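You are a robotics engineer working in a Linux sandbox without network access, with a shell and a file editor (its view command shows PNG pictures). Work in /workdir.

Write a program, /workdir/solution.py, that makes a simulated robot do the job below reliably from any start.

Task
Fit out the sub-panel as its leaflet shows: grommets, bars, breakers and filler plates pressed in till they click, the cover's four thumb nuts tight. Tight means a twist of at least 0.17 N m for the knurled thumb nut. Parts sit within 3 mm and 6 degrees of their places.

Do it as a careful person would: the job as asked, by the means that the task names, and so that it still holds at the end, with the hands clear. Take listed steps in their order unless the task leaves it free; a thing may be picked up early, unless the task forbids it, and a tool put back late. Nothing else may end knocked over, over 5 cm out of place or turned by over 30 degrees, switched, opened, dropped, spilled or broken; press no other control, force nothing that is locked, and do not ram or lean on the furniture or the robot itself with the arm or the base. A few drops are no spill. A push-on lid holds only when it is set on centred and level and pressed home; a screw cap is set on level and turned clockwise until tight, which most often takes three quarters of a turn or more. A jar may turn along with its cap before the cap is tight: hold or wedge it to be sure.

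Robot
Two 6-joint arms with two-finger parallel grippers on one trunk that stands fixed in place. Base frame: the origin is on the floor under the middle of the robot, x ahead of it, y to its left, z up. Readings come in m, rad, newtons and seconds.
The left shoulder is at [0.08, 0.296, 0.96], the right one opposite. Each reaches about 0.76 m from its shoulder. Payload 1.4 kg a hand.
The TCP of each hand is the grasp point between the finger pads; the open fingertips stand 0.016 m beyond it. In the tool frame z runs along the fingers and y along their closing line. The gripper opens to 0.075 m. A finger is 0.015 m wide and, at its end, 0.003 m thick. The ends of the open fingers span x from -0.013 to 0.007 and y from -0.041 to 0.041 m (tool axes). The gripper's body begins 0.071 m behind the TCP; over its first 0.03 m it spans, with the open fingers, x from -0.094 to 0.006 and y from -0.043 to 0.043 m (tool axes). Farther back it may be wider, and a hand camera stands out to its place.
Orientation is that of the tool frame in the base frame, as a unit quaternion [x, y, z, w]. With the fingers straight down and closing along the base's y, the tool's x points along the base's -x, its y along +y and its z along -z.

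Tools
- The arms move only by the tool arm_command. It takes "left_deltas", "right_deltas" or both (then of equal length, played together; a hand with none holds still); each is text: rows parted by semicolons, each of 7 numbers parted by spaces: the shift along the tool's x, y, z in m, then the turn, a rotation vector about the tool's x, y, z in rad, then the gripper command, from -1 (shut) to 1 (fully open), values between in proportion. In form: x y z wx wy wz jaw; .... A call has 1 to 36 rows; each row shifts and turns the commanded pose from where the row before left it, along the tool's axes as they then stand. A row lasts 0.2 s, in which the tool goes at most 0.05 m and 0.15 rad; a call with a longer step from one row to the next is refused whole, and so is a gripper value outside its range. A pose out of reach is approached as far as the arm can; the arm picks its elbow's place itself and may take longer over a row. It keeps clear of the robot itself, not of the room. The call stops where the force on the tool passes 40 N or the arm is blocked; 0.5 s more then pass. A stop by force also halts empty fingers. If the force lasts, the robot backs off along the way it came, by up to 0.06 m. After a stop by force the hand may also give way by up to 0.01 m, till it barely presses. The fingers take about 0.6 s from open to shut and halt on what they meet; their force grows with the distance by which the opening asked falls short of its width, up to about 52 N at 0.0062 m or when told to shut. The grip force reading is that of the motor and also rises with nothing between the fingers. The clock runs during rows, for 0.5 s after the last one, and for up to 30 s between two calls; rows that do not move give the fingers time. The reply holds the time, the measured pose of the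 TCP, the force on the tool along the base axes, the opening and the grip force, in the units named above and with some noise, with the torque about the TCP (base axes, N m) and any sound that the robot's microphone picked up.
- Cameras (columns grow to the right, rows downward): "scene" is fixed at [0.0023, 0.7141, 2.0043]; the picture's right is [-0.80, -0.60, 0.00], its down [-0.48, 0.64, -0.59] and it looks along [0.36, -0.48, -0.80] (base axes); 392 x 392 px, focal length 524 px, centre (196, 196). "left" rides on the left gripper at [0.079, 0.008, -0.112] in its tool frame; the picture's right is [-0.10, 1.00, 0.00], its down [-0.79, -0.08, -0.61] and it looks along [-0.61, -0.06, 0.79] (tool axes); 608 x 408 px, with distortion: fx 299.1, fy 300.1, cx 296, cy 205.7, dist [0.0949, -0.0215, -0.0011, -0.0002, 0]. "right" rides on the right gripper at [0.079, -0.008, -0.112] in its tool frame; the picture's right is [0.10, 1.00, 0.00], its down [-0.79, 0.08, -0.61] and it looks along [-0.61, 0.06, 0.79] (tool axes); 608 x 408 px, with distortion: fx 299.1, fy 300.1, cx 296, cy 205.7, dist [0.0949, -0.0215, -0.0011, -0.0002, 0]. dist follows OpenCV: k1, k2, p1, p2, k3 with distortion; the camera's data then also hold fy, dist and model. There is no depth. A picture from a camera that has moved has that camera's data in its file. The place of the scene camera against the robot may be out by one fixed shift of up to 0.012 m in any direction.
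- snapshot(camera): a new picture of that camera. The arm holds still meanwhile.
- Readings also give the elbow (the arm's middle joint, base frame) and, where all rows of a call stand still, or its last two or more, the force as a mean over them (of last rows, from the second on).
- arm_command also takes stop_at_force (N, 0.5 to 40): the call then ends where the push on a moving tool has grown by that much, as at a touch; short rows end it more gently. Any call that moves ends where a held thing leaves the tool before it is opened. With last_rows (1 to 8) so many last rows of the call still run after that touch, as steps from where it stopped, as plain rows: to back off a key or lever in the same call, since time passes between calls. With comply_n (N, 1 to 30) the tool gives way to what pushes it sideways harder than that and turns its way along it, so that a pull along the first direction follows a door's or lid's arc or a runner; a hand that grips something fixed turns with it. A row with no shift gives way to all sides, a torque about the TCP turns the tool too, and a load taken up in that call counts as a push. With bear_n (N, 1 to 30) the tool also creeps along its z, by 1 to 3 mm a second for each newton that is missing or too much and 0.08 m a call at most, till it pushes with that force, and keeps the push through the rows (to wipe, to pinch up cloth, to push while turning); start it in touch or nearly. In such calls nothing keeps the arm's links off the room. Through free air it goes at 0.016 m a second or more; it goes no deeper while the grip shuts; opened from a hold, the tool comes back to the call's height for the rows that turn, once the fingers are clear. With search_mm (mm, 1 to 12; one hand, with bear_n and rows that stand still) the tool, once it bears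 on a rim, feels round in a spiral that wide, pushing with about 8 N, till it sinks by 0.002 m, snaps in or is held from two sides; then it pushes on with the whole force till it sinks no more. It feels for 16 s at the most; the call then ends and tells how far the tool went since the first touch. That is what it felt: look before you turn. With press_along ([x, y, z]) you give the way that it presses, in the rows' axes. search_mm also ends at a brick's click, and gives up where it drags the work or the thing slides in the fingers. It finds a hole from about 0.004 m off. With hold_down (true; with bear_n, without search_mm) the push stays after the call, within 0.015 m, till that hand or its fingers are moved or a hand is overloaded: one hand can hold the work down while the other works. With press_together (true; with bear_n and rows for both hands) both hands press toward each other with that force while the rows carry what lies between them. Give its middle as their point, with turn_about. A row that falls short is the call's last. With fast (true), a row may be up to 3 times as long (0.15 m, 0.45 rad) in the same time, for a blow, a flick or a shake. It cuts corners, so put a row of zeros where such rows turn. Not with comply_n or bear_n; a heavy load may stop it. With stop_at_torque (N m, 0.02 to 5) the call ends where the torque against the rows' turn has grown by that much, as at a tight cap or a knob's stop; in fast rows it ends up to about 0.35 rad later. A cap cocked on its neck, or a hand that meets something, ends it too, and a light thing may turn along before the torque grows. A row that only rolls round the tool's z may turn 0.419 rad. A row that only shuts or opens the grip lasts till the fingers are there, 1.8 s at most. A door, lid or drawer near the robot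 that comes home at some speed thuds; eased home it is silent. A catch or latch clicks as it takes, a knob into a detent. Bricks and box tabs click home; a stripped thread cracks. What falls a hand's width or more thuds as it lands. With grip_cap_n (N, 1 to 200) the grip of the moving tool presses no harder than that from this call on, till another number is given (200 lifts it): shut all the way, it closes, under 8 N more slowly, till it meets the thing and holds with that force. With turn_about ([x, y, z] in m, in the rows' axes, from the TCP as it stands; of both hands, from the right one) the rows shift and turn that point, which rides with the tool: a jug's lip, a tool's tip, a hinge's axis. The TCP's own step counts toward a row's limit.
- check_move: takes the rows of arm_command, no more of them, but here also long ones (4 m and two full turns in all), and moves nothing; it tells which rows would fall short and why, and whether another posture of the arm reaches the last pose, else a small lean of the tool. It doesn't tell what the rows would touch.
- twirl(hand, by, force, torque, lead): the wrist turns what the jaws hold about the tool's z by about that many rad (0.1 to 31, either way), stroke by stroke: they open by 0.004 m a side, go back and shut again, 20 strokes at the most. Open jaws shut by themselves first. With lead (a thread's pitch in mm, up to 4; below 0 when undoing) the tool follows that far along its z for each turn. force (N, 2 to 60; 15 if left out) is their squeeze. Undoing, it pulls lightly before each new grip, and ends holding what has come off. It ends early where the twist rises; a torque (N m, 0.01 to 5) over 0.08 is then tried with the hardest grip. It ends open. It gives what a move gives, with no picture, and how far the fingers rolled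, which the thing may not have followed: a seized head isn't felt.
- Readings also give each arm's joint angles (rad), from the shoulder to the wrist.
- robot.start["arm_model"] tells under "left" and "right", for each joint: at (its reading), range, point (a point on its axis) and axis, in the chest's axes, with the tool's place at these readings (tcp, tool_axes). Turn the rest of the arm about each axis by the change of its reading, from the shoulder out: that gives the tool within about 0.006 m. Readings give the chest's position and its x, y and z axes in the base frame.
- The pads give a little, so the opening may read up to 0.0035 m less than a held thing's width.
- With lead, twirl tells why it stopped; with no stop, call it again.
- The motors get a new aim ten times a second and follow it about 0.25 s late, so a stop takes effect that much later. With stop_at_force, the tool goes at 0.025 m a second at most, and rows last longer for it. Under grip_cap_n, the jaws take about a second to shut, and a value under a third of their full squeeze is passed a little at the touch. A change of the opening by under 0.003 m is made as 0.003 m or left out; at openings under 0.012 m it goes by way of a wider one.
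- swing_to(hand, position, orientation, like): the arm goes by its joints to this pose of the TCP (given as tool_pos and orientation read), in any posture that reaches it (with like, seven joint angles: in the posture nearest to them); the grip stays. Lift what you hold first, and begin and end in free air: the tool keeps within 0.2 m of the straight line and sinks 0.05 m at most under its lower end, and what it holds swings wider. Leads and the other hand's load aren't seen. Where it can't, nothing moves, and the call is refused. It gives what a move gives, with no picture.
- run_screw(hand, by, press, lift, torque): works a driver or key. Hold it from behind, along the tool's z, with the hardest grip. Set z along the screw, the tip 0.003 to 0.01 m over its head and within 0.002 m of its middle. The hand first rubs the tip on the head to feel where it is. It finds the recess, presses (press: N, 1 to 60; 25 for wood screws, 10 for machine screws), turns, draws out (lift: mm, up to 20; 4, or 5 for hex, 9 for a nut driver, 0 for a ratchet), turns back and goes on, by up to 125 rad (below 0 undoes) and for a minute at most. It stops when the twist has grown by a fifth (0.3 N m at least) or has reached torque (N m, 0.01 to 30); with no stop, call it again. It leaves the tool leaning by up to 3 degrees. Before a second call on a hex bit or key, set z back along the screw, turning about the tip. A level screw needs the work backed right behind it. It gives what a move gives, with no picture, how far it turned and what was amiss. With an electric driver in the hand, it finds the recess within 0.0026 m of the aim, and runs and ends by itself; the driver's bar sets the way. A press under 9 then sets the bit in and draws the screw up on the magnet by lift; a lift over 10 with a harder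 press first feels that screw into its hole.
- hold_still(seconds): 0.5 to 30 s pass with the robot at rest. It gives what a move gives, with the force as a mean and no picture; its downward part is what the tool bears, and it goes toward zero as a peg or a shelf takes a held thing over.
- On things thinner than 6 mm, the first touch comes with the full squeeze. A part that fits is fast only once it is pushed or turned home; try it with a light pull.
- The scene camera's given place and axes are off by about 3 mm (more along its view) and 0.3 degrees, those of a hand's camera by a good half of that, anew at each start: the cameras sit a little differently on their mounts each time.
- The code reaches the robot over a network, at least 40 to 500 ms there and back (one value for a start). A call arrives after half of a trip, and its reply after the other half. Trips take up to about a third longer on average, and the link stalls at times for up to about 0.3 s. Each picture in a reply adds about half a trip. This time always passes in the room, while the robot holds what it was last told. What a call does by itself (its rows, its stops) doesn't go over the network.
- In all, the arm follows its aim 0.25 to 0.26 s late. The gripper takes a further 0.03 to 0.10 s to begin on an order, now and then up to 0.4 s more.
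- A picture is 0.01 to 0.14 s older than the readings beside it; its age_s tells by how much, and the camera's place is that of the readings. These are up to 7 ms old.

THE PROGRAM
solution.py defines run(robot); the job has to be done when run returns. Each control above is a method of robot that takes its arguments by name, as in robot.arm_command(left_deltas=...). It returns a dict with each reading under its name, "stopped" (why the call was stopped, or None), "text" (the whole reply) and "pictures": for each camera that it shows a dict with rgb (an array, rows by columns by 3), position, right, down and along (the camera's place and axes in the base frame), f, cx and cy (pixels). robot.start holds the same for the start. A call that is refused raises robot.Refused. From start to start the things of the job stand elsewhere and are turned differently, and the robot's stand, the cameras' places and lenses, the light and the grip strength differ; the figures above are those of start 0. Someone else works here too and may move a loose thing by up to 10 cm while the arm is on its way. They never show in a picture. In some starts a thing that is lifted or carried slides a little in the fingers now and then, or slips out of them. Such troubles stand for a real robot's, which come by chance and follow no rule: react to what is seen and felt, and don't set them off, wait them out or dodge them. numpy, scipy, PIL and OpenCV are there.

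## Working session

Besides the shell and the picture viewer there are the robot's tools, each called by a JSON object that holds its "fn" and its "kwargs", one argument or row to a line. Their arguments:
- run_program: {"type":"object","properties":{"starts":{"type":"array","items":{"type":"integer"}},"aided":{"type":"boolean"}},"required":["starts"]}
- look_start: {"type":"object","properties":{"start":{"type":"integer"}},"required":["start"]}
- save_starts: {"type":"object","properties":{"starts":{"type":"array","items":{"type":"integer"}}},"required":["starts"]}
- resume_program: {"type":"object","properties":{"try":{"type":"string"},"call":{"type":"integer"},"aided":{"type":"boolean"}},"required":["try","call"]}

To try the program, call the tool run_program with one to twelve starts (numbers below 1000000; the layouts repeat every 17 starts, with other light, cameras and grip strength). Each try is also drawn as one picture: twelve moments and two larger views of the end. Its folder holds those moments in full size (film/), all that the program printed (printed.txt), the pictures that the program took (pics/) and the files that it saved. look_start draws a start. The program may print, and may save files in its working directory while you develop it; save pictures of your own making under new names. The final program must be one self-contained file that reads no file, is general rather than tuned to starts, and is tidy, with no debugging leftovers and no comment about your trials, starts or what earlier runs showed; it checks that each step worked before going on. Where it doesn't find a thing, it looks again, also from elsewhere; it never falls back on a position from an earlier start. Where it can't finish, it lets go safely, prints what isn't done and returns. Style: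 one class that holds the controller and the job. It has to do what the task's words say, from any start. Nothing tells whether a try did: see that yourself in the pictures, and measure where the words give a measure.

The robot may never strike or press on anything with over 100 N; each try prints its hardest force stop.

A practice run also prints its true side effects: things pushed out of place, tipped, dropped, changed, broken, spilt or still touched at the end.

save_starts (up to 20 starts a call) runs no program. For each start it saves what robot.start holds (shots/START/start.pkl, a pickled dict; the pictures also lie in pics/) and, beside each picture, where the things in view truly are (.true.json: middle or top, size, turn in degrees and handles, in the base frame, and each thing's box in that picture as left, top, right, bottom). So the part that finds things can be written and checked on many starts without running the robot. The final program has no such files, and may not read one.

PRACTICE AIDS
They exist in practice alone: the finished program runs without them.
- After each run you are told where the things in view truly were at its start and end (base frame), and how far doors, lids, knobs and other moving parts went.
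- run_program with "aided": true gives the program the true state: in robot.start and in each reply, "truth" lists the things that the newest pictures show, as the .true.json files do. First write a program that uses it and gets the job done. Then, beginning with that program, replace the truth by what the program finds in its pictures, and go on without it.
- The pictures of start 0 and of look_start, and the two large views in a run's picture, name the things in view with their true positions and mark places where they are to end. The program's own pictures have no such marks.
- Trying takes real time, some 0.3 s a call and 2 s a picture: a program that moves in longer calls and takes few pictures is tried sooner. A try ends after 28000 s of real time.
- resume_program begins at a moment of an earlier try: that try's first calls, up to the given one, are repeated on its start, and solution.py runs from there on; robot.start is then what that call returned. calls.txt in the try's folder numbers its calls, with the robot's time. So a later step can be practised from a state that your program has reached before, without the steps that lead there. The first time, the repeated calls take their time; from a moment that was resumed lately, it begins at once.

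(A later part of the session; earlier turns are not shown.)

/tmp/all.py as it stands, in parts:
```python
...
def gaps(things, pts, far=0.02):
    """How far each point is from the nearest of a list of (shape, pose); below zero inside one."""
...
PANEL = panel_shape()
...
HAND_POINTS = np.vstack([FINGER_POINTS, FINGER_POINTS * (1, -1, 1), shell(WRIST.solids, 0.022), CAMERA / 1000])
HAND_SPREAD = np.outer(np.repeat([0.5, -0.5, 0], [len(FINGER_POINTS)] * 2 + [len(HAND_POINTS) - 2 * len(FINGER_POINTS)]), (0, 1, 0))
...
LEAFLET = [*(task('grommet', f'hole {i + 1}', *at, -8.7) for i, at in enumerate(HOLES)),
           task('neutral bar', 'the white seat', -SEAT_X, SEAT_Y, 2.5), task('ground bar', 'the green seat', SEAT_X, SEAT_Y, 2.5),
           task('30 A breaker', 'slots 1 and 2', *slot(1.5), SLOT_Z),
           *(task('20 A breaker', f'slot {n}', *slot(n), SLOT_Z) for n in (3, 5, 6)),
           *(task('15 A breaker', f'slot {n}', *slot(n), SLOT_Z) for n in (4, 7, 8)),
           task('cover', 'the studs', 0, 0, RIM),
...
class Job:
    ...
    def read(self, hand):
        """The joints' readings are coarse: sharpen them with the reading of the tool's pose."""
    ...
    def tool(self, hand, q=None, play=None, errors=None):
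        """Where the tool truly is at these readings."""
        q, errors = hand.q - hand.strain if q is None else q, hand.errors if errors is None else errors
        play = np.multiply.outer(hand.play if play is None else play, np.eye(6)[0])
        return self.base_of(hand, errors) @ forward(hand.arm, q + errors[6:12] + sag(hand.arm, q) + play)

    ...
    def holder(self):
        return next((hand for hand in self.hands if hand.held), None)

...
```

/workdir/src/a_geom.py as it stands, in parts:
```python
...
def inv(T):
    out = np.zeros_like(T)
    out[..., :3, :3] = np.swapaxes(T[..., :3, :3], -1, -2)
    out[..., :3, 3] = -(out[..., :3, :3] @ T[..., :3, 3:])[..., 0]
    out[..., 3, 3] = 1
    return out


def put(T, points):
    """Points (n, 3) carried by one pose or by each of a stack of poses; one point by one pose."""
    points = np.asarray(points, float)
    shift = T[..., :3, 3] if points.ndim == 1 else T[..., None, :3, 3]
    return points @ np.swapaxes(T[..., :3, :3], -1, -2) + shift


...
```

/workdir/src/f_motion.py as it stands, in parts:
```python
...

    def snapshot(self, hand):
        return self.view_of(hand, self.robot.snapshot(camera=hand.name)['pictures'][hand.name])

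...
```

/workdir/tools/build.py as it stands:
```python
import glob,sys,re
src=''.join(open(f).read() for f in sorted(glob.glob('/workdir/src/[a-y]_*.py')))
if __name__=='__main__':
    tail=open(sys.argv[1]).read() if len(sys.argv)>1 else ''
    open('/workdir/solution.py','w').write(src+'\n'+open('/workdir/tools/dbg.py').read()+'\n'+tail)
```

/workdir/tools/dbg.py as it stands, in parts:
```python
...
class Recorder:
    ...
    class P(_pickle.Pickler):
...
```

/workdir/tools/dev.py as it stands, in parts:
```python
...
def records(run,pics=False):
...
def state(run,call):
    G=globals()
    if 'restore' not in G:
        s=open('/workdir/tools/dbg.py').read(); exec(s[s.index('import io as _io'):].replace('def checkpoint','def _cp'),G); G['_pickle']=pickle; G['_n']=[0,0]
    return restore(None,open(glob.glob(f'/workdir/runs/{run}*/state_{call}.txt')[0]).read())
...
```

```bash
cd /workdir && cat src/c_models.py src/d_parts.py; cat tools/full.py; cat tools/show.py; cat tools/seg; ls tools runs | head -150
```

```text
# ---------------------------------------------------------------- the things of the job

TABLE_Z = 0.74
PANEL_HEIGHT = 21.8
PITCH, SLOT_Y, SLOT_Z = 26.2, 17.9, 10.1
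HOLES = [(-75, 81), (0, 81), (75, 81)]
SEAT_X, SEAT_Y = 65, -64.1
STUDS = [(-147.2, -87.3), (147.2, 87.3), (147.2, -87.3), (-147.2, 87.3)]
RIM = 61.6


def ridge(axis, at, width, span, **options):
    """A rib or rail of the slots, at a place along an axis."""
    pts = [(at + s * half, t, z) for s in (-1, 1) for t in span for half, z in ((width / 2, SLOT_Z), (width / 2, 14.5), (0.9, 15.9))]
    return solid('black', np.array(pts)[:, [axis, 1 - axis, Z]], step=6, **options)


def panel_shape():
    """x runs to the right, y to the back, z up from the panel's floor."""
    solids = [box('steel', 330, 210, (-3.2, 0), step=8), box('board', 360, 236, (-PANEL_HEIGHT, -3.2), step=8),
              box('black', 271.2, (-22.4, 58.4), (0, SLOT_Z), step=5)]
    for s, paint in ((-1, 'white'), (1, 'green')):
        solids += [box('steel', (s * 162.4, s * 165), 210, (0, RIM), step=6), box('steel', 330, (s * 102.4, s * 105), (0, RIM), step=6),
                   ridge(Y, SLOT_Y + s * 36.6, 6.2, (-133, 133)),
                   box(paint, (s * SEAT_X - 50, s * SEAT_X + 50), (SEAT_Y - 12.9, SEAT_Y + 12.9), (0, 7.6), top=0.9, step=4)]
    for x, y in STUDS:
        solids += [box('steel', np.sign(x) * np.array([132, 165]), np.sign(y) * np.array([72, 105]), (RIM - 2.4, RIM), step=3),
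                   rod('metal', (x, y), 5, (RIM, RIM + 18.2), sides=12)]
    solids += [rod('hole', at, 21.6, (0, 0.1), sides=24) for at in HOLES]
    solids += [ridge(X, k * PITCH, 5.4, (SLOT_Y - 36, SLOT_Y + 36), edges=abs(k) == 5) for k in range(-5, 6)]
    for x in np.arange(-4.5, 5) * PITCH:
        solids.append(box('copper', (x - 6.2, x + 6.2), (24.7, 47.2), (SLOT_Z, SLOT_Z + 0.1), step=3))
    return shape(solids)


def finger_solids(side):
    """One finger in the tool's frame, with its pad on y = 0; rows are x, z and its inner and outer y."""
    pieces = [[(-5.7, 15, 0, 2.2), (6.6, 15, 0, 2.2), (7.9, -14, 0, 6.6), (-27, -14, 0, 6.6)],
              [(7.9, -14, 0, 6.6), (-27, -14, 0, 6.6), (8, -55, 2.9, 23.5), (-50, -55, 0, 23.5), (-46, -35, 0, 14)],
              [(8.5, -55, 2, 24), (-98, -46, 0, 24), (-60, -42, 0, 21), (9, -68, 2, 24), (-98, -68, 0, 24)]]
    return [solid('hand', [(x, side * y, z) for x, z, *ys in rows for y in ys], step=2, edges=i < 2)
            for i, rows in enumerate(pieces)]


PANEL = panel_shape()
FINGERS = {side: shape(finger_solids(side)) for side in (-1, 1)}
PALM = shape([box('hand', (-94, 9), 92, (-101, -57), edges=False), rod('hand', (-44, 0), 58, (-165, -101), edges=False)])
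TABLE = shape([box('wood', 2000, 2000, (-20, 0), edges=False)])
TRUNK = shape([box('hand', (-200, 163), 816, (0, 893)), *(rod('hand', (60, y), 146, (0, 1020), sides=8) for y in (-300, 300))])
BACKDROP = shape([box('board', 1200, (205, 500), (-20, 300), edges=False)])
CLUTTER = shape([box('board', 1200, (-250, 205), (-20, 60), edges=False)])
PANEL_DOTS = speckles(PANEL, 1600)
PANEL_DOTS = PANEL_DOTS[(PANEL_DOTS[:, 5] > 0.5) | (PANEL_DOTS[:, 4] < -0.5)]

# The hand as an obstacle and as points to keep clear; the farther from the fingertips, the more room a point needs.
CAMERA = put(about(Y, -0.657), grid((-14, 14), (-23, 23), (-14, 14))) + (88, 0, -124)
WRIST = shape(PALM.solids + [box('hand', (-80, -8), 80, (-200, -150)), solid('hand', CAMERA), box('hand', (-20, 85), 30, (-146, -120))])
LIMBS = {1: shape([box('hand', 84, 84, (-42, 300), edges=False)]),
         2: shape([box('hand', (-92, 36), 76, (-36, 70), edges=False), box('hand', (-92, -24), 72, (70, 275), edges=False)]),
         3: shape([box('hand', 70, 76, (-35, 75), edges=False)])}
LIMB_POINTS = {2: np.array([(-0.058, 0, z) for z in (0.02, 0.08, 0.14, 0.2, 0.26)]), 3: np.array([(0, 0, 0), (0, 0, 0.04)])}
PAD = np.array([0, 0, 0.010])
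FINGER_POINTS = np.vstack([shell(FINGERS[1].solids[:1], 0.004), shell(FINGERS[1].solids[1:], 0.012)])
HAND_POINTS = np.vstack([FINGER_POINTS, FINGER_POINTS * (1, -1, 1), shell(WRIST.solids, 0.022), CAMERA / 1000])
HAND_SPREAD = np.outer(np.repeat([0.5, -0.5, 0], [len(FINGER_POINTS)] * 2 + [len(HAND_POINTS) - 2 * len(FINGER_POINTS)]), (0, 1, 0))
FINGER_TIPS, TIPS_SPREAD = (a[HAND_POINTS[:, Z] > -0.015] for a in (HAND_POINTS, HAND_SPREAD))
PAD_POINTS = np.array([(x, 0, z) for z in np.arange(15, -15, -1.5) for x in np.arange(6.6, -5.8 + (z - 15) * 0.73, -1.5)]) / 1000
HAND_DOUBT = 0.035 * np.maximum(norm(HAND_POINTS - PAD) - 0.015, 0)


def hand_shapes(width, T=np.eye(4), body=WRIST):
    gap = (width if width > 0.001 else -0.0015) / 2
    return [(FINGERS[side], T @ frame((0, side * gap, 0))) for side in (-1, 1)] + [(body, T)]


def hand_room(things, tools, widths):
    """The room between a list of (shape, pose) and the hand, at each of its poses and openings."""
    widths, room = np.broadcast_to(widths, len(tools)), np.zeros(len(tools))
    for some in np.array_split(np.arange(len(tools)), len(tools) // 120 + 1):
        pts = put(tools[some], HAND_POINTS + np.multiply.outer(widths[some], HAND_SPREAD))
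        room[some] = (gaps(things, pts, 0.028) - HAND_DOUBT).min(-1)
    return room


def breaker_shape(paint, poles):
    more = PITCH * (poles - 1)
    toggle = [(x * (9.2 + more / 2 - a), y * (5.2 - b) - 2.5, z) for x, y in grid((-1, 1), (-1, 1))
              for a, b, z in ((0, 0.9, 65), (0.9, 0, 65), (0, 0.9, 74.1), (0.9, 0, 74.1), (0.9, 0.9, 75))]
    solids = [box('black', 24.5 + more, 74, (8.5, 50)), box('black', 24.5 + more, 45.8, (50, 65)),
              solid(paint, toggle, step=2), box(paint, 24 + more, (8.5, 21.3), (65, 65.1), step=2)]
    for x in (np.arange(poles) - (poles - 1) / 2) * PITCH:
        solids += [box('black', (x - 9.95, x + 9.95), 67.2, (0, 8.5), foot=2),
                   rod('brass', (x, -30.7), 8.7, (50, 51.3), sides=12),
                   box('metal', (x - 5.75, x + 5.75), (-37.2, -37), (29.6, 42.3))]
    return shape(solids)


def bar_shape(paint):
    solids = [box(paint, 90, 16, (0, 10), step=2), box('metal', 85.6, 11, (10, 21.7), step=2)]
    for x in (np.arange(8) - 3.5) * 10.5:
        solids += [rod('black', (x, 15.8), 4.8, (-5.6, 5.6), Y, 8), rod('metal', (x, 0), 6, (21.7, 22), sides=8, edges=False)]
    return shape(solids)


def grommet_shape():
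    return shape([rod('white', (0, 0), (17.8, 20.7), (0, 1.6), sides=24), rod('white', (0, 0), 20.7, (1.6, 9), sides=24),
                  rod('white', (0, 0), 27, (9, 21), sides=32), rod('black', (0, 0), 13.2, (21, 21.1))])


def nut_shape():
    return shape([rod('metal', (0, 0), 14.2, (0, 5)), rod('metal', (0, 0), 24, (5, 15), sides=32),
                  rod('black', (0, 0), 5.8, (15, 15.1))])


def filler_shape():
    return shape([box('black', 24.4, 47.8, (0, 7.5), foot=1.7, step=2), box('black', 25, 54, (7.5, 9), step=2),
                  box('black', 11.2, 28.8, (9, 19), top=0.8, step=2)])


def cover_shape():
    sheet, print_ = (0, 1.5), (1.5, 1.6)
    solids = [box('steel', x, y, sheet, step=5) for x, y in ((330, (-105, -7.1)), (330, (42.5, 105)),
                                                             ((-165, -132.1), (-7.1, 42.5)), ((132.1, 165), (-7.1, 42.5)))]
    solids += [box('black', 68.3, (-36.7, -22.5), (1.5, 22), top=1.8), box('yellow', 149.5, (66.8, 82), print_, step=4),
               box('white', 201.2, (-90.3, -53.9), print_, step=4)]
    return shape(solids + [rod('wood', at, 8.2, print_, sides=12) for at in STUDS])


def lit(dots, pose):
    """The dots that can show when a part rests thus; the shaded sides of light things tell little."""
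    up = dots[:, 3:6] @ pose[Z, :3]
    weight = np.where((up > 0.5) | ~np.isin(dots[:, 6], [PAINT['white'], PAINT['metal']]), 1, 0.3)
    return np.c_[dots[:, :7], dots[:, 7] * weight][up > -0.5]


def kind(name, model, count, turns, ways):
    """turns: how many yaws look alike (0: all); ways: the turns that bring it from upright to each way it can rest."""
    corners = np.vstack([s.pts for s in model.solids])
    middle = (model.low + model.high) / 2
    radius = norm((corners - middle)[:, :2]).max()
    dots, few = speckles(model, 60 + 5000 * radius), speckles(model, 1600 * radius)
    poses = [frame(turn=turn) @ frame(-middle) for turn in ways]
    rests = [NS(pose=lifted(T, -put(T, corners)[:, Z].min()), dots=lit(dots, T), few=lit(few, T),
                key=lit(dots[np.isin(dots[:, 6], COLOURS)][::4], T)) for T in poses]
    return NS(name=name, model=model, count=count, turns=turns, rests=rests, middle=middle, radius=radius, few=few,
              skin=shell(model.solids, radius / 7), step=max(0.007, radius / 10))


UPRIGHT, QUARTER = (0, 0, 0), np.pi / 2
ON_SIDES = [UPRIGHT, (0, QUARTER, 0), (0, -QUARTER, 0)]
KINDS = {k.name: k for k in (
    kind('cover', cover_shape(), 1, 1, [UPRIGHT]),
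    kind('30 A breaker', breaker_shape('green', 2), 1, 1, ON_SIDES),
    kind('20 A breaker', breaker_shape('red', 1), 3, 1, ON_SIDES),
    kind('15 A breaker', breaker_shape('blue', 1), 3, 1, ON_SIDES),
    kind('neutral bar', bar_shape('white'), 1, 2, [UPRIGHT, (QUARTER, 0, 0), (-QUARTER, 0, 0)]),
    kind('ground bar', bar_shape('green'), 1, 2, [UPRIGHT, (QUARTER, 0, 0), (-QUARTER, 0, 0)]),
    kind('filler plate', filler_shape(), 2, 2, [UPRIGHT]),
    kind('grommet', grommet_shape(), 3, 0, [UPRIGHT]),
    kind('thumb nut', nut_shape(), 4, 0, [UPRIGHT]))}
FAMILIES = [[kind for name, kind in KINDS.items() if name.endswith(ends)]
            for ends in ('cover', 'breaker', ('bar', 'plate'), ('grommet', 'nut'))]


def sites_of(name):
    """Boxes whose faces the pads can take, each with its closing axis. A part is seated only by the first."""
    if name.endswith('breaker'):
        more = PITCH * name.startswith('30')
        toggle = 18.4 + more, (-7.7, 2.7), (65, 75)
        return [(X, *toggle), (Y, *toggle), (Y, 24.5 + more, 45.8, (50, 65)), (X, 24.5 + more, 74, (8.5, 50)),
                *((Z, 19.9 + more, span, (0, top)) for span, top in (((23, 33), 50), ((-33, -23), 50), ((6, 22), 65), ((-22, -9), 65)))]
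    if name.endswith('bar'):
        return [(Y, span, 11, (10, 21.7)) for span in (14, (20, 40))] + [(Z, span, 11, (0, 22)) for span in (16, (22, 42))]
    return {'cover': [(Y, span, (-36.7, -22.5), (1.5, 22)) for span in (18, (14, 33), (-33, -14))],
            'filler plate': [(X, 11.2, 14, (9, 19))],
            'grommet': [(Y, 4, 27, (9, 21))], 'thumb nut': [(Y, 4, 24, (5, 15))]}[name]


@lru_cache
def grips_of(name, every=False):
    """For each site and each way to come at it, the tool's pose on the part that holds best, or every one that holds."""
    kind, rows = KINDS[name], []
    part = [(kind.model, np.eye(4))]
    for i, (axis, *spans) in enumerate(sites_of(name)):
        site = box('hand', *spans, edges=False)
        middle, half = (site.low + site.high) / 2, (site.high - site.low) / 2
        width, plane = 2 * half[axis], np.arange(3) != axis
        shifts = grid(*[np.linspace(-1, 1, 9) * (half[k] + 0.003) if k != axis else [0] for k in range(3)])
        closing = {X: about(Z, QUARTER), Y: np.eye(4), Z: about(X, QUARTER)}[axis]
        for angle, flip in grid(np.radians(np.arange(0, 360, 6 if i in (0, 1, 2) else 12)), (0, np.pi) if kind.turns == 1 or i else (0,)):
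            tools = frame(middle + shifts) @ closing @ about(Y, angle) @ about(Z, flip) @ frame(-PAD)
            pads, way = put(tools, PAD_POINTS) - middle, tools[0, :3, Z]
            touch = (np.abs(pads) < half + 3e-4)[..., plane].all(-1)
            hold = np.sqrt(np.minimum(touch.sum(1) / (60 if kind.turns else 10), 1)) - 12 * norm(shifts)
            low, high = (kind.model.low, kind.model.high) if i else (site.low, site.high)
            beyond = (pads + middle > high - 0.0015) & (way > 0.4) | (pads + middle < low + 0.0015) & (way < -0.4)
            hold[beyond[..., plane if i else [Z]].any((1, 2))] = 0
            able = np.flatnonzero(hold > 0.3)
            room = gaps(part, put(tools[able], FINGER_TIPS + (width + 0.008) * TIPS_SPREAD)).min(-1)
            hold = np.minimum(hold[able] + 0.15, 1) * np.interp(room, (0.0013, 0.0035), (0.7, 1), left=0) + 0.01 * hold[able]
            for k in np.flatnonzero(hold > 0.3)[::2] if every else np.argsort(-hold)[:int(hold.any())]:
                if hold[k] > 0.1 and gaps(part, put(tools[able[k]], HAND_POINTS + (width + 0.01) * HAND_SPREAD)).min() > 0.0013:
                    rows.append((tools[able[k]], width, hold[k], i == 0 and way[Z] < -0.45, 100 * i + 10 * flip + angle))
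    return NS(**dict(zip(('tool', 'width', 'worth', 'seats', 'way'), map(np.array, zip(*rows)))))


def subset(grips, which):
    return NS(**{key: np.asarray(value)[which] for key, value in vars(grips).items()})


def spins(kind):
    """The turns that leave a part looking the same."""
    return about(Z, np.linspace(0, 2 * np.pi, kind.turns or 36, endpoint=False))


def task(name, place, *at):
    return NS(kind=KINDS[name], place=place, seat=frame(np.array(at) / 1000))


def slot(number):
    return (number - 5.5) * PITCH, SLOT_Y


LEAFLET = [*(task('grommet', f'hole {i + 1}', *at, -8.7) for i, at in enumerate(HOLES)),
           task('neutral bar', 'the white seat', -SEAT_X, SEAT_Y, 2.5), task('ground bar', 'the green seat', SEAT_X, SEAT_Y, 2.5),
           task('30 A breaker', 'slots 1 and 2', *slot(1.5), SLOT_Z),
           *(task('20 A breaker', f'slot {n}', *slot(n), SLOT_Z) for n in (3, 5, 6)),
           *(task('15 A breaker', f'slot {n}', *slot(n), SLOT_Z) for n in (4, 7, 8)),
           task('cover', 'the studs', 0, 0, RIM),
           *(task('thumb nut', f'stud {i + 1}', *at, RIM + 1.5) for i, at in enumerate(STUDS)),
           *(task('filler plate', f'slot {n}', *slot(n), RIM - 6) for n in (9, 10))]


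def overlap(a, b):
    """Whether two parts would take up the same room."""
    near = norm(a.pose[:3, 3] - b.pose[:3, 3]) < 2 * (a.kind.radius + b.kind.radius)
    return near and any((gaps([(other.kind.model, other.pose)], put(one.pose, one.kind.few[:, :3])) < 0.001).mean() > 0.2
                        for one, other in ((a, b), (b, a)))
import traceback
def trial(*a):
    try: trial_(*a)
    except Exception: log('CRASH',traceback.format_exc()); print('crash')
    import resource; log('mem',resource.getrusage(0).ru_maxrss//1000,'cpu',_time.process_time())
def trial_(robot,tasks,J=None):
    if J is None: J=Job(Recorder(robot)); J.survey()
    bad=[]
    for i in tasks:
        tk=LEAFLET[i]
        checkpoint(J,'task %d'%i)
        t=_time.process_time(); ok=J.do(tk); log('RESULT',i,tk.kind.name,tk.place,ok,'tries',J.mishaps+1,'cpu %.0f'%(_time.process_time()-t))
        if not ok:
            bad.append(i)
            if len(bad)>1 or i==12: break
            try:
                J.recover()
                if J.holder(): J.put_down(J.holder())
            except Setback: break
    J.clear_away()
    checkpoint(J,'end'); print('undone',bad)

def run(robot): trial(robot,range(19))
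# show.py run '[view numbers]' scale cols [crop half-size w,h] [marks]
from dev import *
V=kept(sys.argv[1]); idx=eval(sys.argv[2]); sc=float(sys.argv[3]); w,h=eval(sys.argv[5])[:2] if len(sys.argv)>5 else (304,204); c=(eval(sys.argv[5])+(0,0))[2:4] if len(sys.argv)>5 else (0,0)
idx=[i for i,v in enumerate(V) if v.tag in idx.split(',')] if isinstance(idx,str) else list(idx)
sheet([overlay(V[i],sc,(304-c[0]-w,204-c[1]-h,304-c[0]+w,204-c[1]+h),marks=len(sys.argv)<7) for i in idx],int(sys.argv[4]),labels=[f'{i} {V[i].tag}' for i in idx])
#!/bin/bash
# seg RUN from to [exclude]
awk -v a=$2 -v b=$3 '{n=substr($1,2)+0} n>=a && n<=b' /workdir/runs/$1*/log.txt | grep -v "${4:-zzzz}" | sed 's/^\[\([0-9]*\) [0-9]*\]/\1/' | tr -s ' ' | sed 's/\[ /[/g; s/ \]/]/g' | cut -c1-${W:-150}
runs:
002_start1
003_start0
004_start0
005_start0
005_start1
005_start2
005_start3
005_start4
005_start5
005_start6
005_start7
005_start8
006_start10
006_start11
006_start12
006_start13
006_start14
006_start15
006_start16
006_start9
007_start15
007_start6
008_start0
009_start0
010_start0
011_start0
012_start0
013_start0
014_start0
015_start8
016_start8
017_start8
018_start0
019_start8
020_start8
021_start10
021_start6
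021_start8
022_start8
023_start10
023_start6
024_start6
025_start10
025_start8
026_start10
026_start6
027_start6
028_start6
029_start6
030_start6
031_start6
032_start10
032_start11
032_start6
032_start8
033_start8
034_start17
034_start18
034_start19
034_start20
034_start21
034_start22
034_start23
034_start24
034_start25
034_start26
034_start27
034_start28
037_start29
037_start30
037_start31
037_start32
037_start33
037_start35
037_start36
037_start39
x035_s24

tools:
a1.py
arm.py
ba.py
ba2.py
base.py
base2.py
build.py
cal3.py
cal4.py
calfit.py
crop.py
d1.py
d10.py
d2.py
d3.py
d4.py
d5.py
d6.py
d7.py
d8.py
d9.py
dbg.py
dev.py
dry.py
ed.py
exp.py
full.py
hm.py
hm2.py
hm3.py
hm4.py
hm5.py
k1.py
k2.py
k3.py
k4.py
kin.py
lg
mont.py
p1.py
p2.py
p3.py
p4.py
panel_new.py
par
pm.py
prof
res.py
seg
show.py
stats.py
t1.py
t10.py
t11.py
t12.py
t2.py
t3.py
t4.py
t5.py
t6.py
t7.py
t8.py
t9.py
tune.py
vis.py
x1.py
x2.py
x3.py
```

```bash
cd /workdir && grep -h SETBACK runs/037*/log.txt | sed 's/^\[[0-9]* [0-9]*\] SETBACK//' | cut -c1-150 | sed 's/^ \(hole [0-9]\|slot[s]* [0-9 and]*\|the [a-z]* seat\|stud [0-9]\|the studs\)//' | sort | uniq -c | sort -rn; grep -h "mem " runs/037*/log.txt; W=130 tools/seg 037_start29 0 330 "settle\|travel\|panel 0\|view "
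```

```text
     18 o 20 A breaker within reach
     17  the part was not brought to its seat
     12  the fingers missed the part
      8 o 15 A breaker within reach
      8  no neutral bar within reach
      6  no ground bar within reach
      6  no grommet within reach
      2  the part does not show in the fingers
      2  the other hand missed the part
      1 the part was not brought to its seat
      1 the fingers missed the part
      1 stopped in row 5 (left hand): the held thing left the tool; the commanded pose is now the measured one
      1 stopped in row 16 (left hand): the held thing left the tool; the commanded pose is now the measured one
      1 row 17 (row 17: the arm would meet the other arm; short by 0.007 m and 0.0 rad)
      1 row 12 (row 12: the arm would meet the other arm; short by 0.028 m and 0.0 rad)
      1 row 12 (row 12: the arm would meet the other arm; short by 0.022 m and 0.0 rad)
      1  stopped in row 14 (right hand): the force on the tool passed its limit at 42 N (the readings are from after the stop) (hand on the oth
      1  stopped in row 10 (left hand): the force on the tool passed its limit at 40 N (the readings are from after the stop); the commanded pose is no
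      1  row 9 (row 9: the arm would meet the other arm; short by 0.012 m and 0.105 rad)
      1  row 6 (row 6: the arm would meet the robot's body; short by 0.004 m and 0.017 rad)
      1  row 6 (row 6: the arm would meet the other arm; short by 0.007 m and 0.0 rad)
      1  row 30 (row 30: the arm can't take that pose from this posture; short by 0.006 m and 0.07 rad)
      1  row 3 (row 3: the arm would meet the robot's body; short by 0.004 m and 0.0 rad)
      1  row 29 (row 29: the arm would meet the other arm; short by 0.018 m and 0.035 rad)
      1  row 2 (row 2: the arm would meet the other arm; short by 0.01 m and 0.07 rad)
      1  row 2 (row 2: the arm would meet the other arm; short by 0.006 m and 0.035 rad)
      1  row 16 (row 16: the arm would meet the robot's body; short by 0.011 m and 0.035 rad)
      1  row 10 (row 10: the arm would meet the other arm; short by 0.004 m and 0.017 rad)
[2363 4803] mem 324 cpu 209.846684553
[2038 4467] mem 296 cpu 234.341206639
[1420 3801] mem 315 cpu 531.09808915
[2080 3945] mem 284 cpu 155.083412496
[1779 4727] mem 285 cpu 357.38068521
[911 2029] mem 311 cpu 82.407646376
[2077 4250] mem 292 cpu 191.535582932
[1109 2411] mem 293 cpu 133.39789227
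24 SEARCH 6 None ['cover', '30 A breaker', '20 A breaker', '15 A breaker', 'neutral bar', 'ground bar', 'filler plate', 'grommet',
39 found cover [0.412 -0.493 0.751] 0.44 100413
39 found 30 A breaker [0.448 0.372 0.765] 0.57 36666
39 found 20 A breaker [0.402 0.131 0.752] 0.62 34303
39 found 15 A breaker [0.541 0.153 0.752] 0.62 28379
39 found 15 A breaker [0.308 0.167 0.752] 0.60 23592
39 found 15 A breaker [0.437 0.227 0.752] 0.70 23575
39 found 20 A breaker [0.571 0.302 0.752] 0.58 20548
39 found 20 A breaker [0.601 0.072 0.778] 0.69 6265
39 found neutral bar [0.307 0.097 0.748] 0.57 12702
39 found filler plate [0.315 0.253 0.75] 0.65 9019
39 found ground bar [0.295 0.345 0.748] 0.79 9459
39 found filler plate [0.453 0.275 0.75] 0.64 4395
39 found grommet [0.277 -0.011 0.751] 0.74 3427
39 found thumb nut [0.303 0.04 0.748] 0.64 2631
39 found thumb nut [0.318 -0.075 0.748] 0.63 2164
39 found thumb nut [0.333 -0.138 0.748] 0.62 1957
39 found thumb nut [0.309 -0.188 0.748] 0.58 1931
39 found grommet [0.337 -0.027 0.751] 0.71 1655
39 found grommet [0.346 -0.25 0.751] 0.62 1289
39 CHECKPOINT 39 task 0
39 pick grommet right depth 0 value 0.94 then seat [0.277 -0.011 0.751]
42 recheck grommet 0.59 76/464 [-1.4 -2.8 -0.1] [-0. -0. 0.]
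42 recheck thumb nut 0.58 72/304 [-1.7 -3.2 -0.4] [0. -0. -0.]
42 recheck thumb nut 0.53 61/304 [-1.2 -2.7 -0.2] [-0. 0. -0.]
42 recheck grommet 0.52 81/464 [-1.5 -2.5 -0.1] [0. -0. -0.]
46 closed 24.1 of 27.0 56.1
48 held 0.57 54 [-0.8 -0. 0.2 -0.4 -3. 0.2]
48 seat right depth 0 value 0.96
48 CHECKPOINT 48 brought
50 held 0.68 55 [-0.1 0. 0.2 -0.1 -0.7 0.1]
50 local 0.52 519 [-0.1 0.7 -0.1 -0.1 0.4 2.]
57 held 0.62 55 [-0.6 -0. 1.2 -0.2 8.7 0.1]
57 local 0.57 485 [0.2 -0.5 0.3 0.6 0. 0.1]
79 down 8 2.5 -4.8 9.2 | 2.2 -4.9 9.8 |
80 wiggled [2.6 -3.8 8.8]
82 held 0.67 54 [-0.3 0. 0.8 -0.2 4.8 0.2]
82 local 0.57 484 [0.6 -0.5 0.7 1.1 0.4 -0.1]
99 down 12 0.6 -5.0 9.4 | 0.4 -5.2 9.9 |
100 wiggled [0.6 -4.4 8.5]
102 held 0.58 49 [0.1 0.1 0.1 -0.2 14.5 0.2]
102 local 0.57 456 [0.9 -1. 0.4 0.6 0.2 -0.5]
113 down 6 2.3 -6.7 9.6 | 1.8 -6.5 9.8 |
114 wiggled [-0.4 -6.7 9.9]
116 held 0.63 54 [-0.1 0. 0.2 0.2 2.3 0.]
116 local 0.59 465 [0.6 -0.6 0.6 0.7 -0.2 -0.3]
127 down 6 -1.0 -7.2 12.2 | -1.3 -6.9 12.0 |
128 wiggled [2.1 -8.2 9.8]
131 down 3 2.9 -8.3 11.1 | 2.8 -8.0 10.7 |
132 wiggled [1.9 -8.3 9.9]
134 held 0.70 54 [-0.3 0. 0.4 0.2 -8.8 -0.]
134 local 0.55 513 [0.4 -0.2 0.4 0.2 0.3 -0.4]
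148 down 9 4.7 -5.3 10.1 | 4.3 -5.3 10.2 |
149 wiggled [1.7 -4.2 10.]
151 held 0.68 54 [-0.1 0. 0.3 -0. 0.8 0.1]
151 local 0.55 489 [0.8 -1.4 0.3 0.2 -0.2 -1.7]
168 down 12 1.9 -9.6 9.9 | 1.6 -9.1 10.4 |
169 wiggled [1.3 -8.9 10.]
171 held 0.62 53 [0.3 0. -0.3 0.2 6.1 -0.1]
171 local 0.57 501 [0.1 -0.2 0.5 0.3 -0.1 -0.2]
182 down 6 5.1 -6.0 9.7 | 4.9 -5.8 9.8 |
183 wiggled [2.1 -4.9 9.3]
185 held 0.61 55 [0. -0. 0. 0. -1.3 -0.]
185 local 0.59 471 [0.4 -0.5 0.1 0.4 0. -0.8]
197 down 7 2.9 -8.4 9.9 | 2.6 -8.1 10.1 |
198 wiggled [1.9 -8.5 10.]
200 held 0.60 53 [0. 0. -0.1 0.1 -4.2 0.]
200 local 0.57 476 [0.3 -0.5 0.1 0.6 0.3 -0.8]
212 down 7 1.8 -5.7 9.5 | 1.9 -5.3 10.0 |
213 wiggled [3.4 -5.2 10.]
213 FAILED hole 1
213 stand right depth 1 value 0.46
222 recheck grommet 0.60 76/464 [0.7 2.3 1.2] [-0. 0. 0.]
222 pick grommet right depth 0 value 0.93 then seat [0.28 -0.329 0.752]
224 recheck grommet 0.61 76/464 [0.5 0.1 0.1] [-0. 0. 0.]
224 recheck grommet 0.61 57/464 [-1.7 -3. -0.2] [0. -0. -0.]
228 closed 23.8 of 27.0 55.8
230 held 0.54 56 [-1.3 0.1 -0. -0.1 -4.9 0.1]
230 seat right depth 0 value 0.96
230 CHECKPOINT 230 brought
232 held 0.67 56 [-0.6 0.1 0.7 -0.3 -5.4 0.2]
232 local 0.54 530 [-0.4 0.8 -0.8 0.7 0. 0.7]
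241 held 0.70 57 [-0.4 0.1 0.5 -0.3 -9.2 0.2]
241 local 0.55 493 [-0.5 0.9 -0.4 0.1 -1. 0.3]
250 down 7 2.6 -5.1 5.2 | 1.9 -4.8 4.8 |
251 wiggled [1.7 -4.2 4.7]
253 held 0.67 44 [0.2 0. 0. 0.2 44.2 -0.]
253 local 0.58 428 [-0. -0.2 0.1 0.6 0.6 -0.3]
261 down 3 -0.4 -5.8 9.9 | -1.0 -5.2 9.6 |
262 wiggled [-2.1 -5. 9.4]
264 held 0.67 55 [0. 0. -0.1 0.2 19.2 0.]
264 local 0.57 458 [0.5 -0.2 0.8 0.2 -0.3 0.2]
279 down 10 3.1 -7.7 8.8 | 2.6 -7.7 9.7 |
280 wiggled [1.7 -7.6 9.3]
282 held 0.73 55 [-0. 0. 0.1 0. -7.6 0.]
282 local 0.57 508 [-0.3 0.1 -0. 0.7 -0.1 0.2]
294 down 7 3.2 -7.2 10.1 | 3.3 -7.5 10.3 |
295 wiggled [1.3 -7.4 10.1]
297 held 0.70 56 [-0.1 0. 0.3 0.1 6.7 0.]
297 local 0.57 517 [-0.1 0.1 0.1 0.8 0.5 0.3]
312 down 10 3.6 -5.6 10.0 | 3.4 -5.5 10.2 |
313 wiggled [2.7 -4.6 10.2]
315 held 0.70 55 [0.1 0. -0.1 0. -5.9 0.]
315 local 0.57 529 [-0.2 0.3 0.3 1. 0.3 0.5]
 File "solution.py", line 2016, in trial
 try: trial_(*a)
 ~~~~~~^^^^
 File "solution.py", line 2025, in trial_
 t=_time.process_time(); ok=J.do(tk); log('RESULT',i,tk.kind.name,tk.place,ok,'tries',J.mishaps+1,'cpu %.0f'%(_time.process_time()
 ~~~~^^^^
 File "solution.py", line 1930, in do
 if self.step(task):
 ~~~~~~~~~^^^^^^
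 File "solution.py", line 1912, in step
 return self.start_nut(hand, seat) and self.step(task)
 ~~~~~~~~~^^^^^^
 File "solution.py", line 1908, in step
 return self.wind(nut)
 ~~~~~~~~~^^^^^
 File "solution.py", line 1865, in wind
 self.grip_nut(hand, tools[0], point, 35 if nut.turns < 5 and not snug else 200)
 ~~~~~~~~~~~~~^^^^^^^^^^^^^^^^^^^^^^^^^^^^^^^^^^^^^^^^^^^^^^^^^^^^^^^^^^^^^^^^^^
 File "solution.py", line 1832, in grip_nut
 ~~~~~~~~~~~^^^^^^^^^^^^^^^^^^^^^^^^^^^^^^^^^
 self.correct(hand, T, point, spare / 2)
 ~~~~~~~~~~~~^^^^^^^^^^^^^^^^^^^^^^^^^^^
 File "solution.py", line 973, in correct
 self.slide(hand, frame(pivot + shift, turn - turn.clip(-0.008, 0.008)) @ frame(-pivot) @ here, 0.006, free)
 ~~~~~~~~~~^^^^^^^^^^^^^^^^^^^^^^^^^^^^^^^^^^^^^^^^^^^^^^^^^^^^^^^^^^^^^^^^^^^^^^^^^^^^^^^^^^^^^^^^^^^^^^^^^
 File "solution.py", line 963, in slide
 self.move(hand, self.joints(hand, here @ untwist(shares * way)), step, free)
 ~~~~~~~~~^^^^^^^^^^^^^^^^^^^^^^^^^^^^^^^^^^^^^^^^^^^^^^^^^^^^^^^^^^^^^^^^^^^
 File "solution.py", line 952, in move
 self.glide(hand, knots + hand.bias + friction * np.vstack([way[:1], way]), step, **options)
 ~~~~~~~~~~^^^^^^^^^^^^^^^^^^^^^^^^^^^^^^^^^^^^^^^^^^^^^^^^^^^^^^^^^^^^^^^^^^^^^^^^^^^^^^^^^
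 File "solution.py", line 928, in glide
 self.send(hand, np.array([np.interp(times, rows, column) for column in fine.T]).T, **options)
 ~~~~~~~~~^^^^^^^^^^^^^^^^^^^^^^^^^^^^^^^^^^^^^^^^^^^^^^^^^^^^^^^^^^^^^^^^^^^^^^^^^^^^^^^^^^^^
 File "solution.py", line 908, in send
 self.command(hand, twist(inv(poses[:-1]) @ poses[1:]), **options)
 ~~~~~~~~~~~~^^^^^^^^^^^^^^^^^^^^^^^^^^^^^^^^^^^^^^^^^^^^^^^^^^^^^
 File "solution.py", line 895, in command
 self.hear(self.robot.arm_command(**{hand.name + '_deltas': text}, **options))
 ~~~~~~~~~~~~~~~~~~~~~~^^^^^^^^^^^^^^^^^^^^^^^^^^^^^^^^^^^^^^^^^^^^
 File "solution.py", line 1984, in call
 if _n[1]>4800: raise SystemError('out of time')
 ^^^^^^^^^^^^^^^^^^^^^^^^^^^^^^^^
SystemError: out of time
```

```bash
cd /workdir/tools && cat dev.py | head -120; W=150 ./seg 037_start29 48 100
```

```text
import pickle, glob, sys, time
import build,os
open('/tmp/all.py','w').write(build.src); exec(compile(build.src,'/tmp/all.py','exec'))
np.set_printoptions(suppress=True,linewidth=200)
def log(*a):
    if os.environ.get('V'): print(*a)
def draw(v, items, scale=2, crop=None, gamma=1):
    im = cv2.resize((255*(v.rgb/255.)**gamma).astype(np.uint8), None, fx=scale, fy=scale, interpolation=cv2.INTER_CUBIC)
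    for uv, col in items:
        for p in uv: cv2.circle(im, tuple(int(x) for x in np.round(((p + 0.5) * scale - 0.5) * 8)), 6, col, -1, cv2.LINE_AA, 3)
    if crop is not None: 
        c=[int(max(0,x)*scale) for x in crop]; im = im[c[1]:c[3], c[0]:c[2]]
    return np.ascontiguousarray(cv2.rotate(im, cv2.ROTATE_180)[..., ::-1])
def sheet(ims,cols,out='/tmp/m.png',labels=None):
    H=max(i.shape[0] for i in ims);W=max(i.shape[1] for i in ims)
    ims=[cv2.copyMakeBorder(i,0,H-i.shape[0],0,W-i.shape[1],0) for i in ims]
    for i,l in zip(ims,labels or []): cv2.putText(i,str(l),(3,13),0,0.42,(0,255,255),1)
    while len(ims)%cols: ims.append(np.zeros_like(ims[0]))
    cv2.imwrite(out,np.vstack([np.hstack(ims[i:i+cols]) for i in range(0,len(ims),cols)]))
def tcp(last,h): return frame(last[h+'_tool_pos'],Rotation.from_quat(last[h+'_orientation']).as_rotvec())
def records(run,pics=False):
    out=[]; f=open(f'/workdir/runs/{run}/rec.pkl','rb')
    while True:
        try: out.append(pickle.load(f))
        except (EOFError,pickle.UnpicklingError): break
    if pics:
        files={c:sorted(glob.glob(f'/workdir/runs/{run}/pics/*_{c}.png'),key=lambda f:int(f.split('/')[-1].split('_')[0])) for c in('left','right','scene')}
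        for i,r in enumerate(out):
            for c,p in r[2].get('pictures',{}).items():
                p['file']=files[c].pop(0)
                if pics==True or i==0: load(p)
    return out
def load(p):
    if 'rgb' not in p: p['rgb']=cv2.imread(p['file'])[...,::-1]
    return p
def topmap(J,hi=(),k=420):
    im=np.full((int(0.62*k),int(1.3*k),3),(150,180,200),np.uint8); px=lambda P:np.c_[(0.62-P[:,1])*k,(0.8-P[:,0])*k]
    for m,T in J.scene()[1:]:
        for s in sorted(m.solids,key=lambda s:put(T,s.pts)[:,2].max()):
            cv2.fillConvexPoly(im,cv2.convexHull((px(put(T,s.pts))*8).astype(np.int32)),list(PAINTS.values())[s.paint][::-1],cv2.LINE_AA,3)
    for P in hi: cv2.circle(im,tuple(px(P[None])[0].astype(int)),5,(255,0,255),-1)
    for h in J.hands: cv2.circle(im,tuple(px(np.array([[0.06,0.3*h.side]]))[0].astype(int)),int(0.67*k),(0,0,0),1)
    return im
def keep(*a): pass
def checkpoint(*a): pass
def kept(run):
    out=[]; f=open(glob.glob(f'/workdir/runs/{run}*/views.pkl')[0],'rb')
    while True:
        try: out.append(NS(**pickle.load(f)))
        except (EOFError,pickle.UnpicklingError): return out
def opened(v):
    if v.rgb.ndim<3:
        v.rgb=cv2.imdecode(v.rgb,1); H,W=v.rgb.shape[:2]; v.size=np.array([W,H]); v.log=np.log(cv2.GaussianBlur(v.rgb.astype(np.float32),(0,0),0.8)+20)
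        v.valid,v.whole=[np.unpackbits(a)[:H*W].reshape(H,W)>0 for a in(v.valid,v.whole)]
    return v
def overlay(v,scale=1,crop=None,gamma=0.7,marks=True):
    opened(v); b=inv(v.pose); things=[(PANEL,b@v.panel)]+[(KINDS[n].model,b@T) for n,T in v.parts]; hs=[x for n,T,w,_ in v.hands for x in hand_shapes(w,b@T,PALM)]
    items=[(outline(v,m,T,[t for t in things if t[1] is not T]+hs).uv[::2 if scale<2 else 1],(0,255,0) if m is PANEL else (255,0,255)) for m,T in things] if marks else []
    return draw(v,items,scale,crop,gamma)
def state(run,call):
    G=globals()
    if 'restore' not in G:
        s=open('/workdir/tools/dbg.py').read(); exec(s[s.index('import io as _io'):].replace('def checkpoint','def _cp'),G); G['_pickle']=pickle; G['_n']=[0,0]
    return restore(None,open(glob.glob(f'/workdir/runs/{run}*/state_{call}.txt')[0]).read())
def states(run): return sorted(int(f.split('_')[-1][:-4]) for f in glob.glob(f'/workdir/runs/{run}*/state_*.txt'))
48 view 17 held
48 held 0.57 54 [-0.8 -0. 0.2 -0.4 -3. 0.2]
48 seat right depth 0 value 0.96
48 CHECKPOINT 48 brought
48 travel right way 2 room -1 ends [9. 8.]
50 panel 0.53 520 [-1.4 -0.1 0.3 -4.9 5.1 7.5] [-0.3 0.1 0.2 -3.8 2.3 6.2]
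50 view 18 hover
50 held 0.68 55 [-0.1 0. 0.2 -0.1 -0.7 0.1]
50 local 0.52 519 [-0.1 0.7 -0.1 -0.1 0.4 2.]
56 settle 1.6/-1 1.8/-2 1.8/-2 1.7/-1 2.3/-1 0.5/-1 [-0.2 -0.5 -0.8]
57 panel 0.56 486 [1.8 0.6 0.3 2.4 1.6 1.5] [0.6 0.3 0.1 2.2 1. 0.4]
57 view 19 hover
57 held 0.62 55 [-0.6 -0. 1.2 -0.2 8.7 0.1]
57 local 0.57 485 [0.2 -0.5 0.3 0.6 0. 0.1]
66 settle 3.3/1 3.1/1 1.3/1 1.1/0 1.6/-2 1.4/-3 1.2/2 2.4/4 [0.9 2.1 2.5]
71 settle 2.2/0 1.5/-0 1.2/-1 1.2/-2 1.0/-1 [0.3 0.9 0.4]
79 down 8 2.5 -4.8 9.2 | 2.2 -4.9 9.8 |
80 wiggled [2.6 -3.8 8.8]
82 panel 0.57 484 [0.8 0.9 0.7 0.6 2.5 0.1] [0.5 0.6 0.6 0.7 1.9 -0.2]
82 view 20 hover
82 held 0.67 54 [-0.3 0. 0.8 -0.2 4.8 0.2]
82 local 0.57 484 [0.6 -0.5 0.7 1.1 0.4 -0.1]
87 settle 3.4/0 2.7/1 2.5/1 1.7/2 1.8/3 [-1.2 1.4 3.4]
99 down 12 0.6 -5.0 9.4 | 0.4 -5.2 9.9 |
100 wiggled [0.6 -4.4 8.5]
```

```bash
cd /workdir/tools && cat > /tmp/a.py <<'E'
from dev import *
J=state('037_start29',48); R=records('037_start29')
h=J.holder(); seat=LEAFLET[0].seat
print(J.panel.round(3))
for i in range(56,81):
    n,k,r=R[i]
    if n=='snapshot': continue
    J.reading=r; J.read(h)
    T=J.tool(h); P=inv(J.panel@seat)@T@inv(h.grip.tool)
    Tp=inv(J.panel)@T
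    things=[(PANEL,J.panel)]
    pts=put(T,HAND_POINTS+h.width*HAND_SPREAD); g=gaps(things,pts,0.03); k_=g.argmin()
    print(i,(P[:3,3]*1000).round(1),'z',Tp[:3,2].round(2),'y',Tp[:3,1].round(2),'F',J.panel[:3,:3].T@h.force//0.1/10,'gap %.1f'%(g.min()*1000),(HAND_POINTS[k_]*1000).round(),(put(inv(J.panel),pts[k_])*1000).round(),h.q.round(2)[[1,2]])
E
PYTHONPATH=. python3 /tmp/a.py; python3 show.py 037_start29 '[19,20]' 1 2
```

```text
Traceback (most recent call last):
  File "/tmp/a.py", line 1, in <module>
    from dev import *
  File "/workdir/tools/dev.py", line 3, in <module>
    open('/tmp/all.py','w').write(build.src); exec(compile(build.src,'/tmp/all.py','exec'))
                                              ~~~~^^^^^^^^^^^^^^^^^^^^^^^^^^^^^^^^^^^^^^^^^
  File "/tmp/all.py", line 10, in <module>
    import cv2
ModuleNotFoundError: No module named 'cv2'
```

View /tmp/m.png

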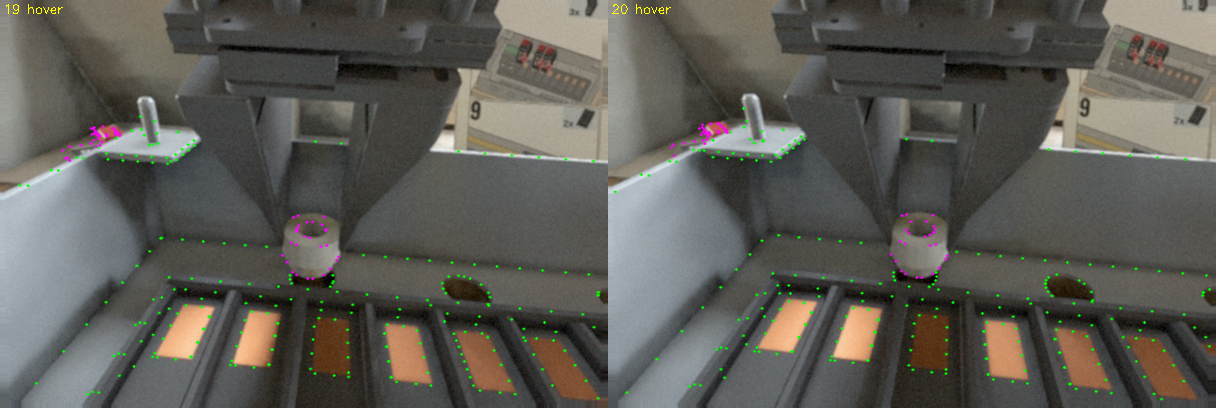

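```bash
cd /workdir/tools && cat > r <<'E'
#!/bin/bash
# run a script from stdin with dev imported
cd /workdir/tools; f=/workdir/tools/_tmp$$.py; (echo "from dev import *"; cat) > $f; python3 $f "$@"; rm $f
E
chmod +x r; tail -n +2 /tmp/a.py | ./r
```

```text
[[ 0.01   1.     0.     0.475]
 [-1.     0.01  -0.    -0.124]
 [-0.     0.     1.     0.762]
 [ 0.     0.     0.     1.   ]]
56 [-3.7 -1.1 16.1] z [ 0.01  0.4  -0.92] y [-1.    0.01 -0.  ] F [ 0.2 -1.3  0.7] gap 4.3 [-31.   8. -19.] [-99.  98.  66.] [1.1  0.88]
58 [-2.8  0.9 17.6] z [-0.01  0.4  -0.91] y [-1.   -0.    0.01] F [-3.3  5.1 -0.7] gap 4.5 [-27.  -7. -14.] [-59.  98.  61.] [1.09 0.89]
59 [-2.6  1.  17.3] z [-0.01  0.4  -0.92] y [-1.   -0.    0.01] F [-1.1  2.1 -0.4] gap 4.3 [-27.  -7. -14.] [-59.  98.  61.] [1.09 0.89]
60 [-0.9  1.1 17.3] z [-0.01  0.41 -0.91] y [-1.   -0.    0.01] F [-2.6  3.8  0.1] gap 4.5 [-27.  -7. -14.] [-57.  98.  61.] [1.08 0.92]
61 [-0.6  0.9 17. ] z [-0.01  0.41 -0.91] y [-1.   -0.01  0.01] F [-1.6  3.1 -0.5] gap 4.3 [-30.  -8. -19.] [-55.  98.  66.] [1.08 0.92]
62 [ 0.2 -0.3 14.4] z [-0.01  0.41 -0.91] y [-1.   -0.01  0.01] F [ 1.2 -2.7 -1.2] gap 3.7 [-31.  -8. -19.] [-54.  99.  64.] [1.08 0.93]
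63 [ 0.1  0.  14.1] z [-0.01  0.41 -0.91] y [-1.   -0.01  0.01] F [ 1.  -3.3  0.4] gap 3.4 [-31.  -8. -19.] [-54.  99.  64.] [1.08 0.93]
64 [-0.8  1.4 18.3] z [-0.01  0.41 -0.91] y [-1.   -0.02  0.01] F [ 2.7 -4.5  0.1] gap 4.0 [-27.  -7. -14.] [-57.  98.  62.] [1.08 0.91]
65 [-1.4  3.  21.3] z [-0.01  0.41 -0.91] y [-1.   -0.01  0.01] F [-1.9  1.7  0.1] gap 3.5 [-27.  -7. -14.] [-57. 100.  65.] [1.08 0.91]
66 [-1.7  2.2 19.3] z [-0.02  0.42 -0.91] y [-1.   -0.01  0.02] F [-2.6  2.8 -0.8] gap 3.7 [-27.  -7. -14.] [-57.  99.  63.] [1.06 0.94]
67 [-0.2  0.  18.8] z [-0.01  0.41 -0.91] y [-1.   -0.01  0.01] F [ 2.5 -6.9  0.4] gap 5.3 [-27.  -7. -14.] [-56.  97.  63.] [1.07 0.92]
68 [-0.7  1.  18.6] z [-0.01  0.41 -0.91] y [-1.   -0.01  0.01] F [ 2.1 -4.4 -0.4] gap 4.3 [-27.  -7. -14.] [-57.  98.  62.] [1.08 0.92]
69 [-0.4  0.4 17.6] z [-0.02  0.41 -0.91] y [-1.   -0.01  0.01] F [-1.1  2.9 -0.5] gap 4.8 [-30.  -8. -19.] [-54.  98.  66.] [1.07 0.93]
70 [-0.6  1.1 18.5] z [-0.02  0.41 -0.91] y [-1.   -0.01  0.01] F [ 1.6 -3.4  0.9] gap 4.2 [-27.  -7. -14.] [-57.  98.  62.] [1.08 0.91]
71 [-0.5  1.6 19.7] z [-0.01  0.41 -0.91] y [-1.   -0.01  0.01] F [ 0.3 -0.6 -0.5] gap 3.8 [-27.  -7. -14.] [-56.  99.  63.] [1.08 0.91]
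72 [-0.5  1.5 18.8] z [-0.02  0.41 -0.91] y [-1.   -0.01  0.01] F [-1.5  1.7  0.9] gap 4.0 [-27.  -7. -14.] [-56.  98.  63.] [1.08 0.92]
73 [-0.2  0.3 16.2] z [-0.02  0.41 -0.91] y [-1.   -0.01  0.01] F [-0.2 -0.1  0. ] gap 4.3 [-31.  -8. -19.] [-54.  99.  66.] [1.07 0.93]
74 [-0.1  0.6 16.1] z [-0.01  0.41 -0.91] y [-1.   -0.01  0.01] F [ 1.1 -1.7  1.9] gap 4.2 [-31.  -8. -19.] [-54.  99.  66.] [1.08 0.93]
75 [-0.4  0.4 15.8] z [-0.02  0.41 -0.91] y [-1.   -0.01  0.01] F [-0.1 -0.8  2.6] gap 3.8 [-31.  -8. -19.] [-55.  99.  65.] [1.08 0.93]
76 [ 2.3 -4.1  9.1] z [-0.    0.38 -0.92] y [-1.   -0.01 -0.  ] F [ 0.6 -2.5  1.9] gap 6.0 [-31.  -8. -19.] [-53.  96.  58.] [1.1 0.9]
77 [ 2.3 -3.4  9.5] z [ 0.    0.38 -0.93] y [-1.   -0.01 -0.01] F [ 0.8 -2.5  3.2] gap 5.0 [-31.  -8. -19.] [-53.  97.  59.] [1.11 0.88]
78 [ 2.9 -3.5  9. ] z [ 0.01  0.38 -0.93] y [-1.   -0.01 -0.01] F [ 0.5 -4.1  3.4] gap 5.2 [-31.  -8. -19.] [-52.  97.  58.] [1.11 0.88]
79 [ 2.8 -4.1  8.8] z [ 0.    0.38 -0.92] y [-1.   -0.01 -0.  ] F [-0.6 -0.2  4.9] gap 6.0 [-31.  -8. -19.] [-52.  96.  58.] [1.1  0.91]
80 [ 3.2 -3.   7.9] z [ 0.    0.39 -0.92] y [-1.   -0.   -0.01] F [ 3.8 -6.4  3.1] gap 5.3 [-31.  -8. -19.] [-52.  97.  57.] [1.1  0.91]
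```

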